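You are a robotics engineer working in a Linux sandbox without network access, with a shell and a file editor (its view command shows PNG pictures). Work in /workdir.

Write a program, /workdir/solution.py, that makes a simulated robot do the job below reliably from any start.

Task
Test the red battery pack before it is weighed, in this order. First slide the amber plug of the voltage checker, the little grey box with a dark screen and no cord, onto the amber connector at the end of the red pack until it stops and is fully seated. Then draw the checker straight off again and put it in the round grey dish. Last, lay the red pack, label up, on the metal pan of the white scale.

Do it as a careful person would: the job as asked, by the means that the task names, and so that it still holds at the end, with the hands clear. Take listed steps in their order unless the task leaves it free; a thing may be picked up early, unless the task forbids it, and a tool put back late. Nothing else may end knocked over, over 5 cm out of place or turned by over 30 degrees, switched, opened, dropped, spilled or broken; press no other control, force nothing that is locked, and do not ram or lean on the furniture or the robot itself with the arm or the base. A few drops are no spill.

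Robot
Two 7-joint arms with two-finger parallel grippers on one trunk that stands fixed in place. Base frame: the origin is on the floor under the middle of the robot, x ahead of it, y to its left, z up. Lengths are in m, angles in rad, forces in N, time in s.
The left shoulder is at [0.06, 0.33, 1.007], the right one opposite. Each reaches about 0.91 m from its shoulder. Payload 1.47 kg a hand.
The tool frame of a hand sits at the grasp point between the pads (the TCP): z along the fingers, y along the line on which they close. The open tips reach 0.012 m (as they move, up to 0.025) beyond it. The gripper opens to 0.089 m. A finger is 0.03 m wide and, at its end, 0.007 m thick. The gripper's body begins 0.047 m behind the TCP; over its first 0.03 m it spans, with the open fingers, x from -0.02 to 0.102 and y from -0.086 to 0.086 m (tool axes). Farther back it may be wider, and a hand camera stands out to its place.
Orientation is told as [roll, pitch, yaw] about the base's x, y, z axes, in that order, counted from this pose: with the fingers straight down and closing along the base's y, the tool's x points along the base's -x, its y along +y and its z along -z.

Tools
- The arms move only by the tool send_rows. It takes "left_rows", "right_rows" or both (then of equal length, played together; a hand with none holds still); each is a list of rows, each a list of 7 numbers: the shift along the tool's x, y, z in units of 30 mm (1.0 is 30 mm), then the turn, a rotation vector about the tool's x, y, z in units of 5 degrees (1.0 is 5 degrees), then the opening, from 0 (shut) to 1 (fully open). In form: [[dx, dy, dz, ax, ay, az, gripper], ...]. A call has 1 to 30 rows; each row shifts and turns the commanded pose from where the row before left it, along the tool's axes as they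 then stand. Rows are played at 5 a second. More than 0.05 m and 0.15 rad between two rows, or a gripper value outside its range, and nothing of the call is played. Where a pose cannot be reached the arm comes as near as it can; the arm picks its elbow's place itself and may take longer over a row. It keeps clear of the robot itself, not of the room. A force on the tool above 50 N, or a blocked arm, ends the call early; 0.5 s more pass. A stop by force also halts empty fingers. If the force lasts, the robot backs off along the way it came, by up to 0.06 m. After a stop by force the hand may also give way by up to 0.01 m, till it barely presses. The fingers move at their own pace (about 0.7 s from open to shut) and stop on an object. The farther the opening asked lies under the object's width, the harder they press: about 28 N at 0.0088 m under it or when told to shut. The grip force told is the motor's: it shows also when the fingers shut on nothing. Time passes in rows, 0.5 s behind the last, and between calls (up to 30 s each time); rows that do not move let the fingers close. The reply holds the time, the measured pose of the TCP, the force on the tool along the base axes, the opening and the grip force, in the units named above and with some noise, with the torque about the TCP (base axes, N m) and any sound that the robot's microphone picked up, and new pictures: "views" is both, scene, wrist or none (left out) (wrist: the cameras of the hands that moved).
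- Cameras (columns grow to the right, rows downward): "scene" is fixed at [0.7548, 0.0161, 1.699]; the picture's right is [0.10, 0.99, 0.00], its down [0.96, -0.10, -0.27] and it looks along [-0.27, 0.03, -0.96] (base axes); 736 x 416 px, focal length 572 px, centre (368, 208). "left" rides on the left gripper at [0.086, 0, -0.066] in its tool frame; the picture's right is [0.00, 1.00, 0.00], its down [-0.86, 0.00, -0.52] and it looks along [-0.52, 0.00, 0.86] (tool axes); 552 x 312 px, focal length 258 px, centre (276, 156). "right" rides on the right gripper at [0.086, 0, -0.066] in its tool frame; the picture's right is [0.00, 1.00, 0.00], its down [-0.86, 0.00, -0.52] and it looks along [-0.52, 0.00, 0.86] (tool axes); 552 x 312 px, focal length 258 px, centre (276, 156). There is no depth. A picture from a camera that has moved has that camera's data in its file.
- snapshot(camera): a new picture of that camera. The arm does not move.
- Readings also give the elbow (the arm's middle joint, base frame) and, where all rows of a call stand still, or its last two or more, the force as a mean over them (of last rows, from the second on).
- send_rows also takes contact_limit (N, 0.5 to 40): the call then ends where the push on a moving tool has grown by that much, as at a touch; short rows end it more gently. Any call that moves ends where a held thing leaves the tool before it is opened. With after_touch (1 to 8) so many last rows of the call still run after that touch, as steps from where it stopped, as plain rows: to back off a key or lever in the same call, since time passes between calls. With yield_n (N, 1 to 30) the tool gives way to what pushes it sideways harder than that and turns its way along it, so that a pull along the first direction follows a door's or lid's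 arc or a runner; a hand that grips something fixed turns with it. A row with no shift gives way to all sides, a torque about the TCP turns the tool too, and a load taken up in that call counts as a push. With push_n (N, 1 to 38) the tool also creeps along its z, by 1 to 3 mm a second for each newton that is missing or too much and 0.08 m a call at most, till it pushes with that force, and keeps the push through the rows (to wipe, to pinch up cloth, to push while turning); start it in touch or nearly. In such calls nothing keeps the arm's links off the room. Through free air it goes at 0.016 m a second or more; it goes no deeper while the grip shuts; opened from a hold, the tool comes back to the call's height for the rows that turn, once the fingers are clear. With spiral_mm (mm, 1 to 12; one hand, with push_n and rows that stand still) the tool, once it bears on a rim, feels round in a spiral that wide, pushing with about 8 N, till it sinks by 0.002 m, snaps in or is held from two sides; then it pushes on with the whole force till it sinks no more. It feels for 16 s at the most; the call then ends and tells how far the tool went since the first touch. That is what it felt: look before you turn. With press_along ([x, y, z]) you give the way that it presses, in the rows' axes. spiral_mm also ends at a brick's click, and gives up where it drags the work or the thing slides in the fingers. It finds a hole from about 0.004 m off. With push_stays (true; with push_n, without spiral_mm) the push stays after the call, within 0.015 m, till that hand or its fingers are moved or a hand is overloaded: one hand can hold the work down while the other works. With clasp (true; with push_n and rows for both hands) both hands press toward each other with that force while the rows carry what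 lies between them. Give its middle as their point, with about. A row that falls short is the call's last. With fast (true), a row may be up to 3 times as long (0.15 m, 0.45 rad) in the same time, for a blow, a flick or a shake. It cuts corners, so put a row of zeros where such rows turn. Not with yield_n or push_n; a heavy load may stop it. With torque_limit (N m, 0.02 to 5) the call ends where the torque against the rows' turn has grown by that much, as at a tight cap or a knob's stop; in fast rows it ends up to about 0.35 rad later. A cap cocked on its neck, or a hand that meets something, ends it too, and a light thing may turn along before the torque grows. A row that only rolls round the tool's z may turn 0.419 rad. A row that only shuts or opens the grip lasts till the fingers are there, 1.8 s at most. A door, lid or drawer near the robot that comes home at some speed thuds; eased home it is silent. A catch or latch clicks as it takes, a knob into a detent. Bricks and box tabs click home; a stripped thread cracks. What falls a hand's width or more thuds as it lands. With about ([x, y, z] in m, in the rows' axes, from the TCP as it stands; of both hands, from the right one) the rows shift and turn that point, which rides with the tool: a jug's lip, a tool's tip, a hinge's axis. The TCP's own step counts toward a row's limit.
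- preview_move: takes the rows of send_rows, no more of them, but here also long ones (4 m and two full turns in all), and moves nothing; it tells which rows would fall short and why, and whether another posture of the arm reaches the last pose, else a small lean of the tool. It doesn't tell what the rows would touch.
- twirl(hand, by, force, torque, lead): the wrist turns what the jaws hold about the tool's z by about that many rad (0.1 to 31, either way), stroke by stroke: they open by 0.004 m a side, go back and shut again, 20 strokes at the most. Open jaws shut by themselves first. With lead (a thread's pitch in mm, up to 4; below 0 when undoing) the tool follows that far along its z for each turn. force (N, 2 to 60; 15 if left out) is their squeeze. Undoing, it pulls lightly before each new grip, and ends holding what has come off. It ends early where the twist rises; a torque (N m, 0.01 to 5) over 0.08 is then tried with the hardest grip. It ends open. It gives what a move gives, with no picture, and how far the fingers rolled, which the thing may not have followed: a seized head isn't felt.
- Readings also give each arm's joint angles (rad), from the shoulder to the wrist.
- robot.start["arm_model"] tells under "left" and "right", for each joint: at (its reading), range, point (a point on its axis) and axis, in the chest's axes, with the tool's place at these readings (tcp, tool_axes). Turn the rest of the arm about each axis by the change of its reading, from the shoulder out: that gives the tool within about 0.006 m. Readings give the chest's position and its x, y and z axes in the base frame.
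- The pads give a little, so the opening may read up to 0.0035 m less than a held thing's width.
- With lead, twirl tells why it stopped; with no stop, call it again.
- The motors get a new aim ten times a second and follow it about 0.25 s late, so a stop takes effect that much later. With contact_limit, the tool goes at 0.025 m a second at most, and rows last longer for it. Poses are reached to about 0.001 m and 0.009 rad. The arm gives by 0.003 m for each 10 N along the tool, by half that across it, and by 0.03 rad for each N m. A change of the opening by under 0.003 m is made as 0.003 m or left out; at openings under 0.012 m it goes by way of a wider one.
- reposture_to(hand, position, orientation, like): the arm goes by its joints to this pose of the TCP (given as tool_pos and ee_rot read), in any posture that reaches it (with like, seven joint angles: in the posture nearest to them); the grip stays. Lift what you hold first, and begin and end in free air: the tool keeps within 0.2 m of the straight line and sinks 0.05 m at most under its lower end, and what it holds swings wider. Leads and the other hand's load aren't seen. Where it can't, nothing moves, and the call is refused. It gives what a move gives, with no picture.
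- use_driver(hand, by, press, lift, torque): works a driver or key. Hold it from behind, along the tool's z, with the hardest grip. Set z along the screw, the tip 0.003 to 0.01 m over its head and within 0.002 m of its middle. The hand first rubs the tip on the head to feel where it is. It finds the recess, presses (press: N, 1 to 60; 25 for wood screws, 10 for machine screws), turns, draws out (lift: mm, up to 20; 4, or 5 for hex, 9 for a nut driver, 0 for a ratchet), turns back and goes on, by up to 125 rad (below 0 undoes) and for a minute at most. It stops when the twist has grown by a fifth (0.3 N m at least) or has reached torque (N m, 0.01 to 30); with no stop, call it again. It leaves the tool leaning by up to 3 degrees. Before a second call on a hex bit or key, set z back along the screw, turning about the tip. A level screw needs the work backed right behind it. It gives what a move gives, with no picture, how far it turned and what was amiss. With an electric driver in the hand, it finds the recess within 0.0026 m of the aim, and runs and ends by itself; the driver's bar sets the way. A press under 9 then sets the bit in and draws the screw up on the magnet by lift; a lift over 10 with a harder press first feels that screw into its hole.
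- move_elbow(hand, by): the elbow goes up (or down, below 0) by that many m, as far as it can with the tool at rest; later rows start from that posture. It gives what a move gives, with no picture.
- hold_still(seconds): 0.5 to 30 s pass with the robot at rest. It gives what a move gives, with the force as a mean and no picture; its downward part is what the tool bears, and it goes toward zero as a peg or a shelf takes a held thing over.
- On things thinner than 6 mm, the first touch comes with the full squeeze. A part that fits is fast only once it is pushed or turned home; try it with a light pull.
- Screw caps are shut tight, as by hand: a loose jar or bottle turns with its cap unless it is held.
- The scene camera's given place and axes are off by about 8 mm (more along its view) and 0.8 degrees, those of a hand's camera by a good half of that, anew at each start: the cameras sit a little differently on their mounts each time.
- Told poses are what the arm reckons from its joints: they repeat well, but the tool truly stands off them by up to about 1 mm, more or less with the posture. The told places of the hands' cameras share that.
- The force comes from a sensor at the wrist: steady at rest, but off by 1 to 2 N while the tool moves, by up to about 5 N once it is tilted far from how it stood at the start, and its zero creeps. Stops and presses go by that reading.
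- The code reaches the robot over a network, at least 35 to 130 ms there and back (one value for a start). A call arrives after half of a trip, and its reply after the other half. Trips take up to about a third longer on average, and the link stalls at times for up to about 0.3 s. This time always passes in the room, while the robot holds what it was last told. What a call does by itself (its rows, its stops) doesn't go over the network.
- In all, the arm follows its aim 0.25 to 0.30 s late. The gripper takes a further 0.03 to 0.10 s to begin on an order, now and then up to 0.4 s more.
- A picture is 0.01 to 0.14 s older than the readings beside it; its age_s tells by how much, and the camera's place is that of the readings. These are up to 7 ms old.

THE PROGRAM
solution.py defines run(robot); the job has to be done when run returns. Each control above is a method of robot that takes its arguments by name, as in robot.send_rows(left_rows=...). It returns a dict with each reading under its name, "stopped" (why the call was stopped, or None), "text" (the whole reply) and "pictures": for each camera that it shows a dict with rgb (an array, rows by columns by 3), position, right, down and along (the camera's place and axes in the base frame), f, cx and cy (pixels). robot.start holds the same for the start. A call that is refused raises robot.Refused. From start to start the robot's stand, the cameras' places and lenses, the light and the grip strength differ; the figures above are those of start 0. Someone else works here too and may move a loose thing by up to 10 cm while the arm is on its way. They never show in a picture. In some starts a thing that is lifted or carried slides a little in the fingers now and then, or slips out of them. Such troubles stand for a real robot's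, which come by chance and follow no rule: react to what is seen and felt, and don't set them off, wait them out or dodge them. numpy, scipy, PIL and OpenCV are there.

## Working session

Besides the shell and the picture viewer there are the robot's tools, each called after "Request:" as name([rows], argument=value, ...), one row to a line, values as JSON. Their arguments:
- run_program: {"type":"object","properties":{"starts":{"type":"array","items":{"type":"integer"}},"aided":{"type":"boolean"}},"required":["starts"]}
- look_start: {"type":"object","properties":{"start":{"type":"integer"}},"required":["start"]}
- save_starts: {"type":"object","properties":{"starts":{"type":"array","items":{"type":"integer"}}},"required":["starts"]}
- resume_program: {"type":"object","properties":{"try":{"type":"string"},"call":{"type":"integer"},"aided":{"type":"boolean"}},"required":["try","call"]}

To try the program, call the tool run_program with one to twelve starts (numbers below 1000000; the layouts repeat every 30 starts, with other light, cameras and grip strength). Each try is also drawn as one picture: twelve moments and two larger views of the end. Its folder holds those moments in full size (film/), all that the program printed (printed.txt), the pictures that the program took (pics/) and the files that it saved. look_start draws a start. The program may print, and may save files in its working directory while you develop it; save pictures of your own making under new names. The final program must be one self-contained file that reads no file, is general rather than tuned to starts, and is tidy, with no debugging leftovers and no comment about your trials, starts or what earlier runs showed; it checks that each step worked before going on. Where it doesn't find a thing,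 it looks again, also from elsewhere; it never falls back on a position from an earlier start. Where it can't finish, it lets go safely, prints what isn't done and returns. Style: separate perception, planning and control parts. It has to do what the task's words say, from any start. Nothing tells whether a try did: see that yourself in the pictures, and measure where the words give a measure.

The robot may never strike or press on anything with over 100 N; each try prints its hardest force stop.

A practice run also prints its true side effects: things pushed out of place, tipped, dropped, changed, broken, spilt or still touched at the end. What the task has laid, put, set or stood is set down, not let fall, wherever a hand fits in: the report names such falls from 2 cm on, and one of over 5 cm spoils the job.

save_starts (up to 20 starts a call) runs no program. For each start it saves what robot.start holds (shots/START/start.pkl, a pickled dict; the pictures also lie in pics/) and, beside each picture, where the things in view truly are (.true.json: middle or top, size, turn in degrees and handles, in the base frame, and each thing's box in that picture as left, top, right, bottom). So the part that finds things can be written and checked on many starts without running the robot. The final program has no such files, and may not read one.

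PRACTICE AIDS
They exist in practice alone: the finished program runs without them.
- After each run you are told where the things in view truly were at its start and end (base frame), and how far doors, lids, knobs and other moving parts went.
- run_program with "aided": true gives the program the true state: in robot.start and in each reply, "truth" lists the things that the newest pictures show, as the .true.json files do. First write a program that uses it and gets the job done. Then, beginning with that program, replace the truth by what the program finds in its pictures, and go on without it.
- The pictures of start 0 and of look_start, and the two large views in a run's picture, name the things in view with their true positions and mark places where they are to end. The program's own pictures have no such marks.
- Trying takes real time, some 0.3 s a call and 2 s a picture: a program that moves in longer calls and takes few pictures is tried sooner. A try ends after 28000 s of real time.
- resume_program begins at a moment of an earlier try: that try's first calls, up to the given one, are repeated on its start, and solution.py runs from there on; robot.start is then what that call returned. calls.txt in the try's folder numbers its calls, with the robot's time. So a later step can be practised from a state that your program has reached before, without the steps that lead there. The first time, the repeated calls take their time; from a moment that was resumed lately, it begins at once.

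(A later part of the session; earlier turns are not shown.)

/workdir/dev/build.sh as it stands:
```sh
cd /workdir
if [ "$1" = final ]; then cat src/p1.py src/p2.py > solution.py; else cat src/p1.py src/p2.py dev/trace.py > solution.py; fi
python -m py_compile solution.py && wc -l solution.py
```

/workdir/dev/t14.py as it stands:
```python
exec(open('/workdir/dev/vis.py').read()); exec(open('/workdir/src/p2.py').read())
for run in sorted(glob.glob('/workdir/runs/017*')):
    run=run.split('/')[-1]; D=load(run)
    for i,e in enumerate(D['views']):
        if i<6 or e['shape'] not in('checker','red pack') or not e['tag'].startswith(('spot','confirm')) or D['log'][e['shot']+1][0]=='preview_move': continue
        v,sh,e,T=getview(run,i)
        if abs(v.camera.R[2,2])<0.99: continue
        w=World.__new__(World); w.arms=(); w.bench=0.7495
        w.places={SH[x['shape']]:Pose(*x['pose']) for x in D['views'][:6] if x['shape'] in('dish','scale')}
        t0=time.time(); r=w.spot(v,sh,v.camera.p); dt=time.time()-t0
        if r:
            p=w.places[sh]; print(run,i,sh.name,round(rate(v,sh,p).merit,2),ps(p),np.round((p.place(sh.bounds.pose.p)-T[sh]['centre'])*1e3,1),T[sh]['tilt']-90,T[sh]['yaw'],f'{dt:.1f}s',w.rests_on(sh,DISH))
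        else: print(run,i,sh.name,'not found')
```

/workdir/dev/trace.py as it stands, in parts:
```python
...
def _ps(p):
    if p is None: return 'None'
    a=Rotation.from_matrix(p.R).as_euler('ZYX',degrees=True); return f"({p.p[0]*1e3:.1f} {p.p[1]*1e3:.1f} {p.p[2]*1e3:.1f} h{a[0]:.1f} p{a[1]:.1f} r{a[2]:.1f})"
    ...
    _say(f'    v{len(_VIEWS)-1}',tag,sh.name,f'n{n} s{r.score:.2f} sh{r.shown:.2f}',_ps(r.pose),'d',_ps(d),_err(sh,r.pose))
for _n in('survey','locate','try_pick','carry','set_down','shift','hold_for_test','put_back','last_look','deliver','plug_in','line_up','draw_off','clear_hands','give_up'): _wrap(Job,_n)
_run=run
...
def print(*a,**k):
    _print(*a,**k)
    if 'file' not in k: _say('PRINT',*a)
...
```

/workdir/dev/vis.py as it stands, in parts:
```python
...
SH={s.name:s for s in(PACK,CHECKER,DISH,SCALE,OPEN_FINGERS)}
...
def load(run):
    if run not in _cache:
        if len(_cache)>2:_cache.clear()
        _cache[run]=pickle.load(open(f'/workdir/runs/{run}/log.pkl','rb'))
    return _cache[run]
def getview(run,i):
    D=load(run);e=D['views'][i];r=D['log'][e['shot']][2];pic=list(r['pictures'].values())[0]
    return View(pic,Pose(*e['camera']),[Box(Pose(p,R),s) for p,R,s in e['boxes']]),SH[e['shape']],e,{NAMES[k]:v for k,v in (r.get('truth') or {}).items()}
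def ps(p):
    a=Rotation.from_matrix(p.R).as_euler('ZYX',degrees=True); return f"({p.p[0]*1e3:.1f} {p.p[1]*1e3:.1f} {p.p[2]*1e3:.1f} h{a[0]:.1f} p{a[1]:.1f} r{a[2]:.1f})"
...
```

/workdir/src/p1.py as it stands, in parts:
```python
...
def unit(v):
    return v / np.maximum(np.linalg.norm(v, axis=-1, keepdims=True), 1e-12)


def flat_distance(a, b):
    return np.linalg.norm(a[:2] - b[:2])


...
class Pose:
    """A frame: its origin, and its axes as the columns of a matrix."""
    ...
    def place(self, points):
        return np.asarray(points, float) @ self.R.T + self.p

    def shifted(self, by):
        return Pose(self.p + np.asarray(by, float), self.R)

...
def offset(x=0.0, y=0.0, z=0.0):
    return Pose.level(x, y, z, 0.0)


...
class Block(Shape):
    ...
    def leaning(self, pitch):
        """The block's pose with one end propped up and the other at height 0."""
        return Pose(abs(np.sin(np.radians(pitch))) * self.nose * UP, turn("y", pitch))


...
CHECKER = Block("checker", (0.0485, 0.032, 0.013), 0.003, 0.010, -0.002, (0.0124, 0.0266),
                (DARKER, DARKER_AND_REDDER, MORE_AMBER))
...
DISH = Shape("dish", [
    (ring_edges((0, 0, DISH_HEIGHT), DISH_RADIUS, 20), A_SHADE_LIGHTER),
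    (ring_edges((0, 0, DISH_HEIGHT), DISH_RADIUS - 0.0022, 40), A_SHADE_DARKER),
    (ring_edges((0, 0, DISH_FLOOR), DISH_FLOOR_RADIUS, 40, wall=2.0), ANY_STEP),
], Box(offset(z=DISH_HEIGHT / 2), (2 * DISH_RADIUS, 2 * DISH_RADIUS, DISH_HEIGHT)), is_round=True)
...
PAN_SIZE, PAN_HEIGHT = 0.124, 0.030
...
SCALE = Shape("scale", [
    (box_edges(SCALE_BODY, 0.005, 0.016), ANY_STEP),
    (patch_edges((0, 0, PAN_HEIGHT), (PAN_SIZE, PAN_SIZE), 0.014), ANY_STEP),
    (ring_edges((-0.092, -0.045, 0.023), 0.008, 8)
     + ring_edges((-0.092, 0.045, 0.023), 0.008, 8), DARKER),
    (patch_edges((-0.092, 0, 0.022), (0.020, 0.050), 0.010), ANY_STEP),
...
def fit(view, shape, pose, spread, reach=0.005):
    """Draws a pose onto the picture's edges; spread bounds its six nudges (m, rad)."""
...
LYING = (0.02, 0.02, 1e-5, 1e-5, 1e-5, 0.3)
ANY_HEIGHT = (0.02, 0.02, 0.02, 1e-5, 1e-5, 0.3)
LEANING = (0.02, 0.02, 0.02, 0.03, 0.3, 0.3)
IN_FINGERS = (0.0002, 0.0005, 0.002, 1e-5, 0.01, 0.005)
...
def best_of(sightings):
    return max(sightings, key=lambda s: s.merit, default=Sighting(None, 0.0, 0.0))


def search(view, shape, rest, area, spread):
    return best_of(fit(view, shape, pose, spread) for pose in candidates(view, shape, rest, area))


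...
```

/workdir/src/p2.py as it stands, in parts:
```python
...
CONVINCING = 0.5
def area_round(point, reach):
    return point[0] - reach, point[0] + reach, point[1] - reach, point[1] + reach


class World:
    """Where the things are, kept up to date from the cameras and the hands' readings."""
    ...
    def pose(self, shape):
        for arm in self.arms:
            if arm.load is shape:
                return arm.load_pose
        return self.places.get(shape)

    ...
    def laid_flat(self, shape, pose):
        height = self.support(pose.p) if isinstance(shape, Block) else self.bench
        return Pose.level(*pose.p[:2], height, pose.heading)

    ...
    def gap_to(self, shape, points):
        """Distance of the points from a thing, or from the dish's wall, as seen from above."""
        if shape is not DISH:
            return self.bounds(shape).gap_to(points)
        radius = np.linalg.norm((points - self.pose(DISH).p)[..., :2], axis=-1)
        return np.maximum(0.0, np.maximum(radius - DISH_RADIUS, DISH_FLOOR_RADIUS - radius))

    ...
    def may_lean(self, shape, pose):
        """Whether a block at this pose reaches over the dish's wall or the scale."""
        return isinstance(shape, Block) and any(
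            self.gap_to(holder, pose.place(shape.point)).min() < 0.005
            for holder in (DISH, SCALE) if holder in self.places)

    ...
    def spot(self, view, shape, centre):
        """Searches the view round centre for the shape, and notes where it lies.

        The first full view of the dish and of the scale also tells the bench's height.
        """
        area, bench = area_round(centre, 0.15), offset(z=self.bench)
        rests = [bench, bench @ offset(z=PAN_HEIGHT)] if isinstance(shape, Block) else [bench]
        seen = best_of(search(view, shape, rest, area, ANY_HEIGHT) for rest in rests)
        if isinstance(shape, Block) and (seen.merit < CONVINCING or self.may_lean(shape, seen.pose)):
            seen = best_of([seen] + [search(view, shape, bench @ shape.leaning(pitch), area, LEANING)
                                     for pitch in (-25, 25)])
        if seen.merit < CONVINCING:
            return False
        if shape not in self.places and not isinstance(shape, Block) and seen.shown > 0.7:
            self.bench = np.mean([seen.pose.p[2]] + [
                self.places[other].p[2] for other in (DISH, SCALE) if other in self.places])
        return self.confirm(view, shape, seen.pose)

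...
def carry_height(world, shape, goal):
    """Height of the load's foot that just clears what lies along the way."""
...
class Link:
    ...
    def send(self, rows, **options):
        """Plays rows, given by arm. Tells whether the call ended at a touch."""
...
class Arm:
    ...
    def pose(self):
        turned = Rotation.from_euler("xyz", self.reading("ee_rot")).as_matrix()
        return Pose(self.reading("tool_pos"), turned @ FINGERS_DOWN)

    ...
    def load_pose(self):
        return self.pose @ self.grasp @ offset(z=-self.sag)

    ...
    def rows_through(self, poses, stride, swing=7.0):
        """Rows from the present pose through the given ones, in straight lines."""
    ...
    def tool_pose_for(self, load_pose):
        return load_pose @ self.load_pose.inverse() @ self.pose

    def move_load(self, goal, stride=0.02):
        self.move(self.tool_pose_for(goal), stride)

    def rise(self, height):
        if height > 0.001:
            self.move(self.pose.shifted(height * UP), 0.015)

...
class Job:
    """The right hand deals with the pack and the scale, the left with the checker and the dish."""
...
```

View /workdir/v/a.png

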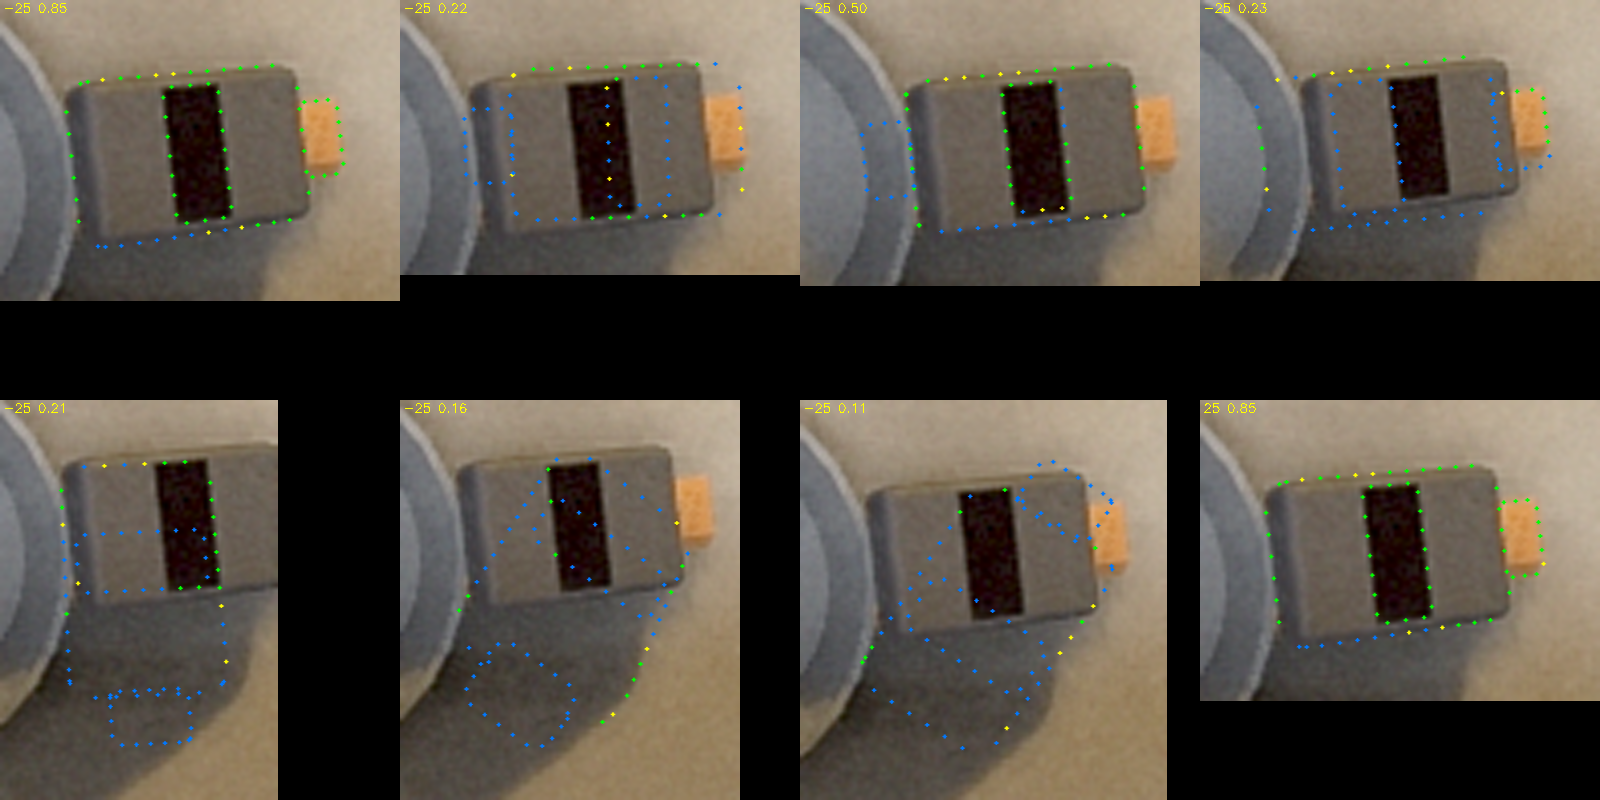

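```bash
cd /workdir && head -30 runs/017_start0/trace.txt | cut -c1-200
```

```text
   0.0 # 0 survey
   7.2     glimpse {'red pack': array([0.7101, 0.0074]), 'scale': array([ 0.6597, -0.194 ]), 'checker': array([0.6125, 0.1727]), 'dish': array([0.5886, 0.2682])}
   7.2 # 3 locate scale [ 0.6597 -0.194   0.75  ]
  13.9     v0 calib True fingers n28 s1.00 sh0.91 (2.7 0.4 -9.1 h-0.2 p0.3 r0.2) d (0.0 -0.0 -0.0 h-0.0 p0.1 r0.0) 
  13.9     v1 confirm True scale n11 s0.89 sh1.00 (664.0 -209.6 749.6 h-0.2 p-0.0 r-0.0) d (0.0 0.0 -0.0 h0.0 p-0.0 r-0.0) err [ 0.   0.5 -0.4] tilt0 yaw-90.0
  13.9 # 6 locate red pack [0.7101 0.0074 0.75  ]
  16.8     v2 confirm True red pack n21 s0.89 sh1.00 (717.4 1.0 749.6 h-180.0 p-0.0 r-0.0) d (0.1 0.0 0.0 h-0.0 p-0.0 r-0.0) err [ 0.9  1.  -0.4] tilt90 yaw-90.0
  20.1 # 10 locate dish [0.5886 0.2682 0.75  ]
  22.0     v3 calib True fingers n28 s0.91 sh0.95 (-3.0 -1.5 -3.7 h-0.2 p-0.2 r0.5) d (0.0 0.0 -0.0 h0.0 p-0.1 r0.1) 
  22.0     v4 confirm True dish n6 s0.70 sh1.00 (589.4 269.8 749.4 h-0.0 p0.0 r0.0) d (-0.0 0.0 -0.0 h-0.0 p0.0 r0.0) err [-0.6 -0.2 -0.6] tilt0 yaw-90.0
  22.0 # 13 locate checker [0.6125 0.1727 0.75  ]
  24.5     v5 confirm True checker n21 s0.87 sh1.00 (615.3 170.1 749.4 h-0.4 p-0.0 r0.0) d (0.0 0.0 0.0 h-0.0 p-0.0 r0.0) err [-0.7  0.1 -0.6] tilt90 yaw-90.0
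  27.0 # 18 try_pick checker (180, 0)
  30.0     v6 confirm False checker n1 s0.04 sh1.00 (617.1 170.5 749.4 h-1.7 p-0.0 r0.0) d (1.8 0.4 -0.0 h-1.3 p-0.0 r0.0) err [73.1  4.4 -0.6] tilt90 yaw-91.0
  30.0     v7 confirm True checker n21 s0.89 sh1.00 (555.0 166.6 749.4 h-1.4 p-0.0 r0.0) d (0.1 0.0 -0.0 h0.0 p-0.0 r0.0) err [11.   0.5 -0.6] tilt90 yaw-91.0
  30.0 # 21 try_pick checker (180, 0)
  32.2     v8 confirm False checker n1 s0.21 sh1.00 (558.2 165.2 749.4 h-2.0 p0.0 r0.0) d (3.2 -1.3 0.0 h-0.6 p0.0 r0.0) err [14.2 -1.  -0.6] tilt90 yaw-91.0
  32.2     v9 confirm True checker n21 s0.82 sh1.00 (544.1 165.6 749.4 h-2.0 p0.0 r0.0) d (-0.2 -0.0 0.0 h0.0 p0.0 r0.0) err [ 0.1 -0.5 -0.6] tilt90 yaw-91.0
  32.2 # 24 try_pick checker (180, 0)
  34.2     v10 confirm True checker n1 s0.80 sh1.00 (544.0 165.7 749.4 h-2.0 p0.0 r0.0) d (-0.1 0.1 -0.0 h-0.0 p0.0 r0.0) err [-0.  -0.5 -0.6] tilt90 yaw-91.0
  39.5     v11 confirm True checker n1 s0.81 sh1.00 (544.3 165.6 749.4 h-1.6 p0.0 r0.0) d (0.3 -0.1 0.0 h0.4 p0.0 r0.0) err [ 0.3 -0.5 -0.6] tilt90 yaw-91.0
  40.7     v12 grasp checker n1 s0.88 sh0.73 (544.2 165.0 749.5 h-1.9 p0.0 r-0.0) d (0.0 0.0 0.0 h-0.1 p0.0 r-0.0) err [-0.8 -0.2 -0.5] tilt90 yaw-92.0
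  40.7 # 32 carry checker (609.4 61.3 749.4 h-90.0 p0.0 r0.0)
  44.2     v13 follow sag0.0 checker n30 s0.79 sh0.73 (577.2 113.3 760.3 h-45.8 p-0.2 r0.3) d (0.1 0.2 0.1 h0.1 p-0.1 r-0.0) err [-0.3 -0.3 -0.7] tilt90 yaw-136.0
  46.7     v14 follow sag4.8 checker n30 s0.77 sh0.70 (608.3 62.2 756.0 h-90.3 p-0.7 r-0.1) d (-0.2 -0.1 1.6 h-0.1 p-0.9 r0.0) err [-0.8  0.2 -0.9] tilt91 yaw-180.0
  59.7     v15 spot False checker n20 s0.49 sh1.00 (597.2 201.2 750.6 h94.6 p-0.0 r-0.0) d (-5.0 -0.7 -28.9 h-7.4 p-0.0 r-0.0) err [-1.2  9.2  2.6] tilt67 yaw-174.0
  59.7 PRINT checker 46 False [('volta', [0.009, -0.073, 0.016], 67, -174.0), ('grey ', [0.001, 0.0, 0.011], 0, -90.0)] 43
  62.0   preview right hand would fall short: row 1, 2, 3 (row 1: the arm is stretched; short by 0.016 m and 0.0 rad; another posture of the arm reaches the last pose)
  62.0 # 47 try_pick red pack (0, -8)
  66.8     v16 confirm True red pack n1 s0.93 sh1.00 (716.8 0.3 749.4 h179.7 p-0.0 r-0.0) d (0.6 0.6 0.0 h-0.3 p-0.0 r-0.0) err [ 0.3  0.4 -0.6] tilt90 yaw-90.0
```

```bash
cd /workdir && cat > dev/t15.py <<'E'
exec(open('/workdir/dev/vis.py').read()); exec(open('/workdir/src/p2.py').read())
D=load('017_start0'); v,sh,e,T=getview('017_start0',15)
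w=World.__new__(World); w.arms=(); w.bench=0.7495
w.places={SH[x['shape']]:Pose(*x['pose']) for x in D['views'][:6] if x['shape'] in('dish','scale')}
area=area_round(v.camera.p,0.15); bench=offset(z=0.7495)
s=best_of(search(v,sh,r,area,ANY_HEIGHT) for r in(bench,bench@offset(z=PAN_HEIGHT))); print(ps(s.pose),s.merit,w.may_lean(sh,s.pose))
s=best_of(search(v,sh,bench@sh.leaning(p),area,LEANING) for p in(-25,25)); print(ps(s.pose),s.merit,w.may_lean(sh,s.pose), w.gap_to(DISH,s.pose.place(sh.point)).min())
f=fit(v,sh,w.laid_flat(sh,s.pose),LYING); print(ps(f.pose),f.merit)
f=fit(v,sh,s.pose,LEANING); print(ps(f.pose),f.merit)
E
python dev/t15.py
```

```text
(600.9 193.8 707.5 h-88.1 p0.0 r-0.0) 0.5647158623320504 False
(596.6 203.8 760.3 h-84.0 p24.0 r0.2) 0.849474030560647 True 0.0022743525874702325
(597.4 201.1 749.5 h-85.1 p0.0 r-0.0) 0.4251931518268302
(596.6 203.8 760.5 h-83.9 p24.1 r0.3) 0.8520744173834552
```

```bash
cd /workdir && python - <<'E'
s=open('src/p2.py').read()
a=s.index("        rests = [bench, bench @ offset(z=PAN_HEIGHT)]"); b=s.index("        if seen.merit < CONVINCING:\n            return False")
s=s[:a]+'''        rests = [(bench, ANY_HEIGHT)]
        if isinstance(shape, Block):
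            rests += [(bench @ offset(z=PAN_HEIGHT), ANY_HEIGHT),
                      (bench @ shape.leaning(-25), LEANING), (bench @ shape.leaning(25), LEANING)]
        seen = best_of(search(view, shape, rest, area, spread) for rest, spread in rests)
'''+s[b:]
open('src/p2.py','w').write(s)
s=open('src/p1.py').read()
s=s.replace("LEANING = (0.02, 0.02, 0.02, 0.03, 0.3, 0.3)","LEANING = (0.02, 0.02, 0.02, 0.01, 0.3, 0.3)")
open('src/p1.py','w').write(s)
E
python dev/t14.py
cat > dev/inject_slip.py <<'E'
import random as _rnd
_carry=Job.carry; _done=set()
def _carry2(job,shape,goal):
    w=job.world; holder=DISH if shape is CHECKER else SCALE
    if shape in _done or flat_distance(goal.p,w.pose(holder).p)>0.02: return _carry(job,shape,goal)
    _done.add(shape); at=_rnd.uniform(0.025,0.065) if shape is CHECKER else _rnd.uniform(0.068,0.10)
    arm=job.arm_for[shape]; h=carry_height(w,shape,goal)
    arm.rise(h-arm.load_pose.p[2]); d=unit((goal.p-arm.load_pose.p)*(1,1,0)); p=w.pose(holder).p-d*at; p[2]=h
    arm.move_load(Pose(p-d*0.03,goal.R))
    rows=arm.rows_through([arm.tool_pose_for(Pose(p,goal.R))],0.015)
    arm.opening=shape.width+0.008; rows+=arm.rows_through([arm.pose.shifted(d*0.012)],0.006)
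    print('INJECT drop',shape.name,round(at*1e3))
    job.link.send({arm:rows})
Job.carry=_carry2
_deliver=Job.deliver
def _deliver2(job,shape,holder):
    print('  deliver',shape.name,_ps(job.world.pose(shape))); return _deliver(job,shape,holder)
Job.deliver=_deliver2
E
cp dev/inject_slip.py dev/inject.py; sed -i "s/'survey','locate','try_pick',/'survey','locate','try_pick','drag_clear',/" dev/trace.py; sh dev/build.sh
```

```text
017_start0 15 checker 0.85 (596.5 203.8 760.4 h-83.9 p24.1 r0.2) [-0.7 -0.4 -0.7] -23 -174.0 0.9s False
017_start0 21 red pack 0.94 (645.4 -126.0 767.5 h89.7 p30.3 r-0.4) [ 0.4  1.1 -1.2] 31 180.0 1.1s False
017_start1 10 checker 0.86 (600.6 110.1 763.1 h-77.1 p25.4 r-2.1) [0.5 1.  0.9] -25 -166.0 0.9s False
017_start1 16 red pack 0.94 (647.3 -216.9 762.4 h90.6 p26.0 r-0.9) [-0.9  0.6 -3.5] 26 -180.0 1.1s False
017_start2 10 checker 0.88 (600.9 157.9 763.7 h-77.0 p24.9 r-2.3) [-0.3 -2.1  1.5] -25 -166.0 0.9s False
017_start3 11 checker 0.78 (598.8 207.4 760.6 h-101.1 p22.9 r-7.9) [ 0.3 -0.8 -1.4] -22 172.0 0.9s False
017_start3 17 red pack 0.8 (643.6 -95.7 749.5 h98.5 p-0.0 r0.0) [-0.2  0.7 -0. ] 0 -171.0 1.0s False
017_start4 10 checker 0.76 (593.5 143.4 763.0 h-83.9 p-26.9 r-0.7) [-0.2 -0.2  0.1] 28 -174.0 0.9s True
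017_start4 16 red pack 0.69 (648.2 -202.2 749.5 h90.4 p0.0 r-0.0) [-0.8 -0.7 -0. ] 0 -179.0 1.1s False
017_start5 10 checker 0.83 (595.9 178.7 770.3 h-90.1 p-2.4 r-2.0) [-0.8 -0.1  1. ] 0 180.0 0.9s False
1311 solution.py
```

Request:
run_program(starts=[0,1,2,3,4,5], aided=true)

```text
start 0: the program ran to its end; ended at 286 s after 235 calls; force stops 0; side effects: none; picture: runs/019_start0/film.png
truly, at the start (base frame, m): red battery pack middle [0.711, 0.0, 0.76], turned -90.0 degrees; voltage checker middle [0.621, 0.17, 0.756], turned -90.0 degrees; grey parts dish middle [0.59, 0.27, 0.76], turned -90.0 degrees; scale pan top [0.664, -0.21, 0.78], turned -90.0 degrees; scale power button middle [0.572, -0.165, 0.772], slid to -0.0 (shut 0.0, open 0.002); tare button middle [0.572, -0.255, 0.772], slid to -0.0 (shut 0.0, open 0.002); bench scale middle [0.64, -0.21, 0.761], turned -90.0 degrees; scale pan middle [0.664, -0.21, 0.778], slid to 0.0001 (shut -0.001, open 0.004)
truly, at the end (base frame, m): red battery pack middle [0.664, -0.209, 0.791], turned -177.0 degrees; voltage checker middle [0.59, 0.268, 0.758], turned -180.0 degrees; grey parts dish middle [0.591, 0.271, 0.76], turned -90.0 degrees; scale pan top [0.664, -0.21, 0.78], turned -90.0 degrees; tare button middle [0.572, -0.255, 0.772], slid to -0.0 (shut 0.0, open 0.002); scale power button middle [0.572, -0.165, 0.772], slid to -0.0 (shut 0.0, open 0.002); bench scale middle [0.64, -0.21, 0.761], turned -90.0 degrees; scale pan middle [0.664, -0.21, 0.778], slid to 0.0003 (shut -0.001, open 0.004)
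truly, parts that move: scale power button slides from 0 (shut) to 2 (open) mm: -0 at the start, -0 to -0 on the way, -0 at the end; tare button slides from 0 (shut) to 2 (open) mm: -0 at the start, -0 to -0 on the way, -0 at the end; scale pan slides from -1 (shut) to 4 (open) mm: 0.1 at the start, 0.1 to 0.5 on the way, 0.3 at the end; pliers handle turns from 0 (shut) to 35 (open) degrees: -0 at the start, -0 to -0 on the way, -0 at the end
  deliver checker (610.6 56.9 754.0 h-90.4 p0.0 r0.0)
INJECT drop checker 55
Setback: the checker slipped out of the fingers
  deliver checker (598.2 200.9 749.7 h-89.6 p-0.0 r-0.0)
  deliver red pack (611.1 -56.2 749.7 h89.7 p-0.0 r-0.0)
INJECT drop red pack 86
Setback: the red pack slipped out of the fingers
  deliver red pack (633.8 -104.9 749.7 h92.9 p-0.0 r-0.0)
Done: the pack is tested and on the pan, and the checker is in the dish.

start 1: the program ran to its end; ended at 297 s after 231 calls; force stops 0; side effects: none; picture: runs/019_start1/film.png
truly, at the start (base frame, m): red battery pack middle [0.711, -0.1, 0.76], turned -90.0 degrees; voltage checker middle [0.621, 0.07, 0.756], turned -90.0 degrees; grey parts dish middle [0.59, 0.17, 0.76], turned -90.0 degrees; scale pan top [0.664, -0.31, 0.78], turned -90.0 degrees; scale power button middle [0.572, -0.265, 0.772], slid to -0.0 (shut 0.0, open 0.002); tare button middle [0.572, -0.355, 0.772], slid to -0.0 (shut 0.0, open 0.002); bench scale middle [0.64, -0.31, 0.761], turned -90.0 degrees; scale pan middle [0.664, -0.31, 0.778], slid to 0.0001 (shut -0.001, open 0.004)
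truly, at the end (base frame, m): red battery pack middle [0.664, -0.311, 0.791], turned 176.0 degrees; voltage checker middle [0.591, 0.169, 0.758], turned 170.0 degrees; grey parts dish middle [0.59, 0.17, 0.76], turned -90.0 degrees; scale pan top [0.664, -0.31, 0.78], turned -90.0 degrees; tare button middle [0.572, -0.355, 0.772], slid to -0.0 (shut 0.0, open 0.002); scale power button middle [0.572, -0.265, 0.772], slid to -0.0 (shut 0.0, open 0.002); bench scale middle [0.64, -0.31, 0.761], turned -90.0 degrees; scale pan middle [0.664, -0.31, 0.778], slid to 0.0003 (shut -0.001, open 0.004)
truly, parts that move: scale power button slides from 0 (shut) to 2 (open) mm: -0 at the start, -0 to -0 on the way, -0 at the end; tare button slides from 0 (shut) to 2 (open) mm: -0 at the start, -0 to -0 on the way, -0 at the end; scale pan slides from -1 (shut) to 4 (open) mm: 0.1 at the start, 0.1 to 0.4 on the way, 0.3 at the end; pliers handle turns from 0 (shut) to 35 (open) degrees: -0 at the start, -0 to -0 on the way, -0 at the end
  deliver checker (610.3 34.8 753.7 h-90.2 p0.0 r-0.1)
INJECT drop checker 56
Setback: the checker slipped out of the fingers
  deliver checker (605.8 108.9 761.3 h-100.5 p22.0 r-7.7)
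  deliver red pack (611.3 -75.2 749.3 h90.6 p-0.0 r-0.0)
INJECT drop red pack 81
Setback: the red pack slipped out of the fingers
  deliver red pack (649.2 -214.9 761.9 h87.0 p25.0 r-1.9)
Done: the pack is tested and on the pan, and the checker is in the dish.

start 2: the program ran to its end; ended at 300 s after 256 calls; force stops 0; side effects: none; picture: runs/019_start2/film.png
truly, at the start (base frame, m): red battery pack middle [0.711, -0.05, 0.76], turned -90.0 degrees; voltage checker middle [0.621, 0.12, 0.756], turned -90.0 degrees; grey parts dish middle [0.59, 0.22, 0.76], turned -90.0 degrees; scale pan top [0.664, -0.26, 0.78], turned -90.0 degrees; scale power button middle [0.572, -0.215, 0.772], slid to -0.0 (shut 0.0, open 0.002); tare button middle [0.572, -0.305, 0.772], slid to -0.0 (shut 0.0, open 0.002); bench scale middle [0.64, -0.26, 0.761], turned -90.0 degrees; scale pan middle [0.664, -0.26, 0.778], slid to 0.0001 (shut -0.001, open 0.004)
truly, at the end (base frame, m): red battery pack middle [0.666, -0.261, 0.791], turned 178.0 degrees; voltage checker middle [0.59, 0.217, 0.758], turned -177.0 degrees; grey parts dish middle [0.59, 0.22, 0.76], turned -90.0 degrees; scale pan top [0.664, -0.26, 0.78], turned -90.0 degrees; tare button middle [0.572, -0.305, 0.772], slid to -0.0 (shut 0.0, open 0.002); scale power button middle [0.572, -0.215, 0.772], slid to -0.0 (shut 0.0, open 0.002); bench scale middle [0.64, -0.26, 0.761], turned -90.0 degrees; scale pan middle [0.664, -0.26, 0.778], slid to 0.0003 (shut -0.001, open 0.004)
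truly, parts that move: scale power button slides from 0 (shut) to 2 (open) mm: -0 at the start, -0 to -0 on the way, -0 at the end; tare button slides from 0 (shut) to 2 (open) mm: -0 at the start, -0 to -0 on the way, -0 at the end; scale pan slides from -1 (shut) to 4 (open) mm: 0.1 at the start, 0.1 to 0.3 on the way, 0.3 at the end; motor bell turns from 0 (shut) to 360 (open) degrees: 0 at the start, 0 to 0 on the way, 0 at the end; pliers handle turns from 0 (shut) to 35 (open) degrees: -0 at the start, -0 to -0 on the way, -0 at the end
Setback: the left hand fell short of its goal
  deliver checker (611.6 54.6 749.9 h-89.8 p-0.0 r-0.0)
INJECT drop checker 46
Setback: the checker slipped out of the fingers
  deliver checker (598.4 163.1 764.0 h-86.8 p26.3 r-8.3)
  deliver red pack (611.5 -57.2 749.9 h90.0 p0.0 r-0.0)
INJECT drop red pack 90
Setback: the red pack slipped out of the fingers
  deliver red pack (646.7 -150.5 749.9 h87.6 p-0.0 r-0.0)
Done: the pack is tested and on the pan, and the checker is in the dish.

start 3: the program ran to its end; ended at 275 s after 231 calls; force stops 0; side effects: none; picture: runs/019_start3/film.png
truly, at the start (base frame, m): red battery pack middle [0.711, 0.0, 0.76], turned -90.0 degrees; voltage checker middle [0.621, 0.17, 0.756], turned -90.0 degrees; grey parts dish middle [0.59, 0.27, 0.76], turned -90.0 degrees; scale pan top [0.664, -0.21, 0.78], turned -90.0 degrees; scale power button middle [0.572, -0.165, 0.772], slid to -0.0 (shut 0.0, open 0.002); tare button middle [0.572, -0.255, 0.772], slid to -0.0 (shut 0.0, open 0.002); bench scale middle [0.64, -0.21, 0.761], turned -90.0 degrees; scale pan middle [0.664, -0.21, 0.778], slid to 0.0001 (shut -0.001, open 0.004)
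truly, at the end (base frame, m): red battery pack middle [0.664, -0.211, 0.791], turned 176.0 degrees; voltage checker middle [0.597, 0.247, 0.77], turned -164.0 degrees; grey parts dish middle [0.59, 0.27, 0.76], turned -90.0 degrees; scale pan top [0.664, -0.21, 0.78], turned -90.0 degrees; tare button middle [0.572, -0.255, 0.772], slid to -0.0 (shut 0.0, open 0.002); scale power button middle [0.572, -0.165, 0.772], slid to -0.0 (shut 0.0, open 0.002); bench scale middle [0.64, -0.21, 0.761], turned -90.0 degrees; scale pan middle [0.664, -0.21, 0.778], slid to 0.0003 (shut -0.001, open 0.004)
truly, parts that move: scale power button slides from 0 (shut) to 2 (open) mm: -0 at the start, -0 to -0 on the way, -0 at the end; tare button slides from 0 (shut) to 2 (open) mm: -0 at the start, -0 to -0 on the way, -0 at the end; scale pan slides from -1 (shut) to 4 (open) mm: 0.1 at the start, 0.1 to 0.4 on the way, 0.3 at the end; motor bell turns from 0 (shut) to 360 (open) degrees: 0 at the start, 0 to 0 on the way, 0 at the end; pliers handle turns from 0 (shut) to 35 (open) degrees: -0 at the start, -0 to -0 on the way, -0 at the end
  deliver checker (610.9 59.1 753.3 h-90.5 p-0.2 r0.1)
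INJECT drop checker 33
Setback: the checker slipped out of the fingers
  deliver checker (596.5 248.1 761.6 h-74.1 p-23.2 r0.7)
  deliver red pack (610.2 -55.8 749.7 h89.3 p0.0 r-0.0)
INJECT drop red pack 84
Setback: the red pack slipped out of the fingers
  deliver red pack (679.0 -105.3 749.7 h85.4 p0.0 r-0.0)
Done: the pack is tested and on the pan, and the checker is in the dish.

start 4: the program ran to its end; ended at 246 s after 206 calls; force stops 0; side effects: none; picture: runs/019_start4/film.png
truly, at the start (base frame, m): red battery pack middle [0.711, -0.1, 0.76], turned -90.0 degrees; voltage checker middle [0.621, 0.07, 0.756], turned -90.0 degrees; grey parts dish middle [0.59, 0.17, 0.76], turned -90.0 degrees; scale pan top [0.664, -0.31, 0.78], turned -90.0 degrees; scale power button middle [0.572, -0.265, 0.772], slid to -0.0 (shut 0.0, open 0.002); tare button middle [0.572, -0.355, 0.772], slid to -0.0 (shut 0.0, open 0.002); bench scale middle [0.64, -0.31, 0.761], turned -90.0 degrees; scale pan middle [0.664, -0.31, 0.778], slid to 0.0001 (shut -0.001, open 0.004)
truly, at the end (base frame, m): red battery pack middle [0.663, -0.31, 0.791], turned 173.0 degrees; voltage checker middle [0.598, 0.146, 0.77], turned -169.0 degrees; grey parts dish middle [0.59, 0.17, 0.76], turned -90.0 degrees; scale pan top [0.664, -0.31, 0.78], turned -90.0 degrees; tare button middle [0.572, -0.355, 0.772], slid to -0.0 (shut 0.0, open 0.002); scale power button middle [0.572, -0.265, 0.772], slid to -0.0 (shut 0.0, open 0.002); bench scale middle [0.64, -0.31, 0.761], turned -90.0 degrees; scale pan middle [0.664, -0.31, 0.778], slid to 0.0003 (shut -0.001, open 0.004)
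truly, parts that move: scale power button slides from 0 (shut) to 2 (open) mm: -0 at the start, -0 to -0 on the way, -0 at the end; tare button slides from 0 (shut) to 2 (open) mm: -0 at the start, -0 to -0 on the way, -0 at the end; scale pan slides from -1 (shut) to 4 (open) mm: 0.1 at the start, 0.1 to 0.4 on the way, 0.3 at the end; motor bell turns from 0 (shut) to 360 (open) degrees: 0 at the start, 0 to 0 on the way, 0 at the end; pliers handle turns from 0 (shut) to 35 (open) degrees: -0 at the start, -0 to -0 on the way, -0 at the end
  deliver checker (611.6 33.3 753.1 h-90.9 p0.0 r0.0)
INJECT drop checker 34
Setback: the checker slipped out of the fingers
  deliver checker (597.7 147.7 762.7 h-79.4 p-23.6 r0.4)
  deliver red pack (610.7 -76.5 749.4 h89.6 p-0.0 r-0.0)
INJECT drop red pack 74
Setback: the red pack slipped out of the fingers
  deliver red pack (652.5 -214.6 760.6 h84.0 p25.2 r-0.5)
Done: the pack is tested and on the pan, and the checker is in the dish.

start 5: the program ran to its end; ended at 382 s after 304 calls; force stops 0; side effects: bench scale was pushed out of place; picture: runs/019_start5/film.png
truly, at the start (base frame, m): red battery pack middle [0.711, -0.05, 0.76], turned -90.0 degrees; voltage checker middle [0.621, 0.12, 0.756], turned -90.0 degrees; grey parts dish middle [0.59, 0.22, 0.76], turned -90.0 degrees; scale pan top [0.664, -0.26, 0.78], turned -90.0 degrees; scale power button middle [0.572, -0.215, 0.772], slid to -0.0 (shut 0.0, open 0.002); tare button middle [0.572, -0.305, 0.772], slid to -0.0 (shut 0.0, open 0.002); bench scale middle [0.64, -0.26, 0.761], turned -90.0 degrees; scale pan middle [0.664, -0.26, 0.778], slid to 0.0001 (shut -0.001, open 0.004)
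truly, at the end (base frame, m): red battery pack middle [0.668, -0.326, 0.791], turned 173.0 degrees; voltage checker middle [0.591, 0.217, 0.758], turned -174.0 degrees; grey parts dish middle [0.591, 0.22, 0.76], turned -90.0 degrees; scale pan top [0.669, -0.326, 0.78], turned -91.0 degrees; tare button middle [0.575, -0.369, 0.772], slid to -0.0 (shut 0.0, open 0.002); scale power button middle [0.578, -0.279, 0.772], slid to -0.0 (shut 0.0, open 0.002); bench scale middle [0.645, -0.325, 0.761], turned -91.0 degrees; scale pan middle [0.669, -0.326, 0.778], slid to 0.0003 (shut -0.001, open 0.004)
truly, parts that move: scale power button slides from 0 (shut) to 2 (open) mm: -0 at the start, -0 to -0 on the way, -0 at the end; tare button slides from 0 (shut) to 2 (open) mm: -0 at the start, -0 to -0 on the way, -0 at the end; scale pan slides from -1 (shut) to 4 (open) mm: 0.1 at the start, 0.1 to 0.7 on the way, 0.3 at the end; motor bell turns from 0 (shut) to 360 (open) degrees: 0 at the start, 0 to 0 on the way, 0 at the end; motor bell turns from 0 (shut) to 360 (open) degrees: 0 at the start, 0 to 0 on the way, 0 at the end; motor bell turns from 0 (shut) to 360 (open) degrees: 0 at the start, 0 to 0 on the way, 0 at the end; pliers handle turns from 0 (shut) to 35 (open) degrees: -0 at the start, -0 to -0 on the way, -0 at the end
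  deliver checker (608.5 51.4 754.7 h-89.9 p0.1 r0.1)
INJECT drop checker 43
Setback: the checker slipped out of the fingers
  deliver checker (593.5 154.1 759.8 h-84.3 p23.9 r0.0)
  deliver red pack (608.8 -53.2 750.1 h90.1 p-0.0 r-0.0)
INJECT drop red pack 76
Setback: the red pack slipped out of the fingers
  deliver red pack (646.7 -140.1 750.1 h88.2 p-0.0 r-0.0)
Setback: the scale is not where it was
Setback: the red pack slipped out of the fingers
  deliver red pack (648.2 -101.3 750.1 h93.0 p-0.0 r-0.0)
Setback: the red pack slipped out of the fingers
  deliver red pack (673.9 -133.9 750.1 h82.6 p-0.0 r-0.0)
Done: the pack is tested and on the pan, and the checker is in the dish.
```

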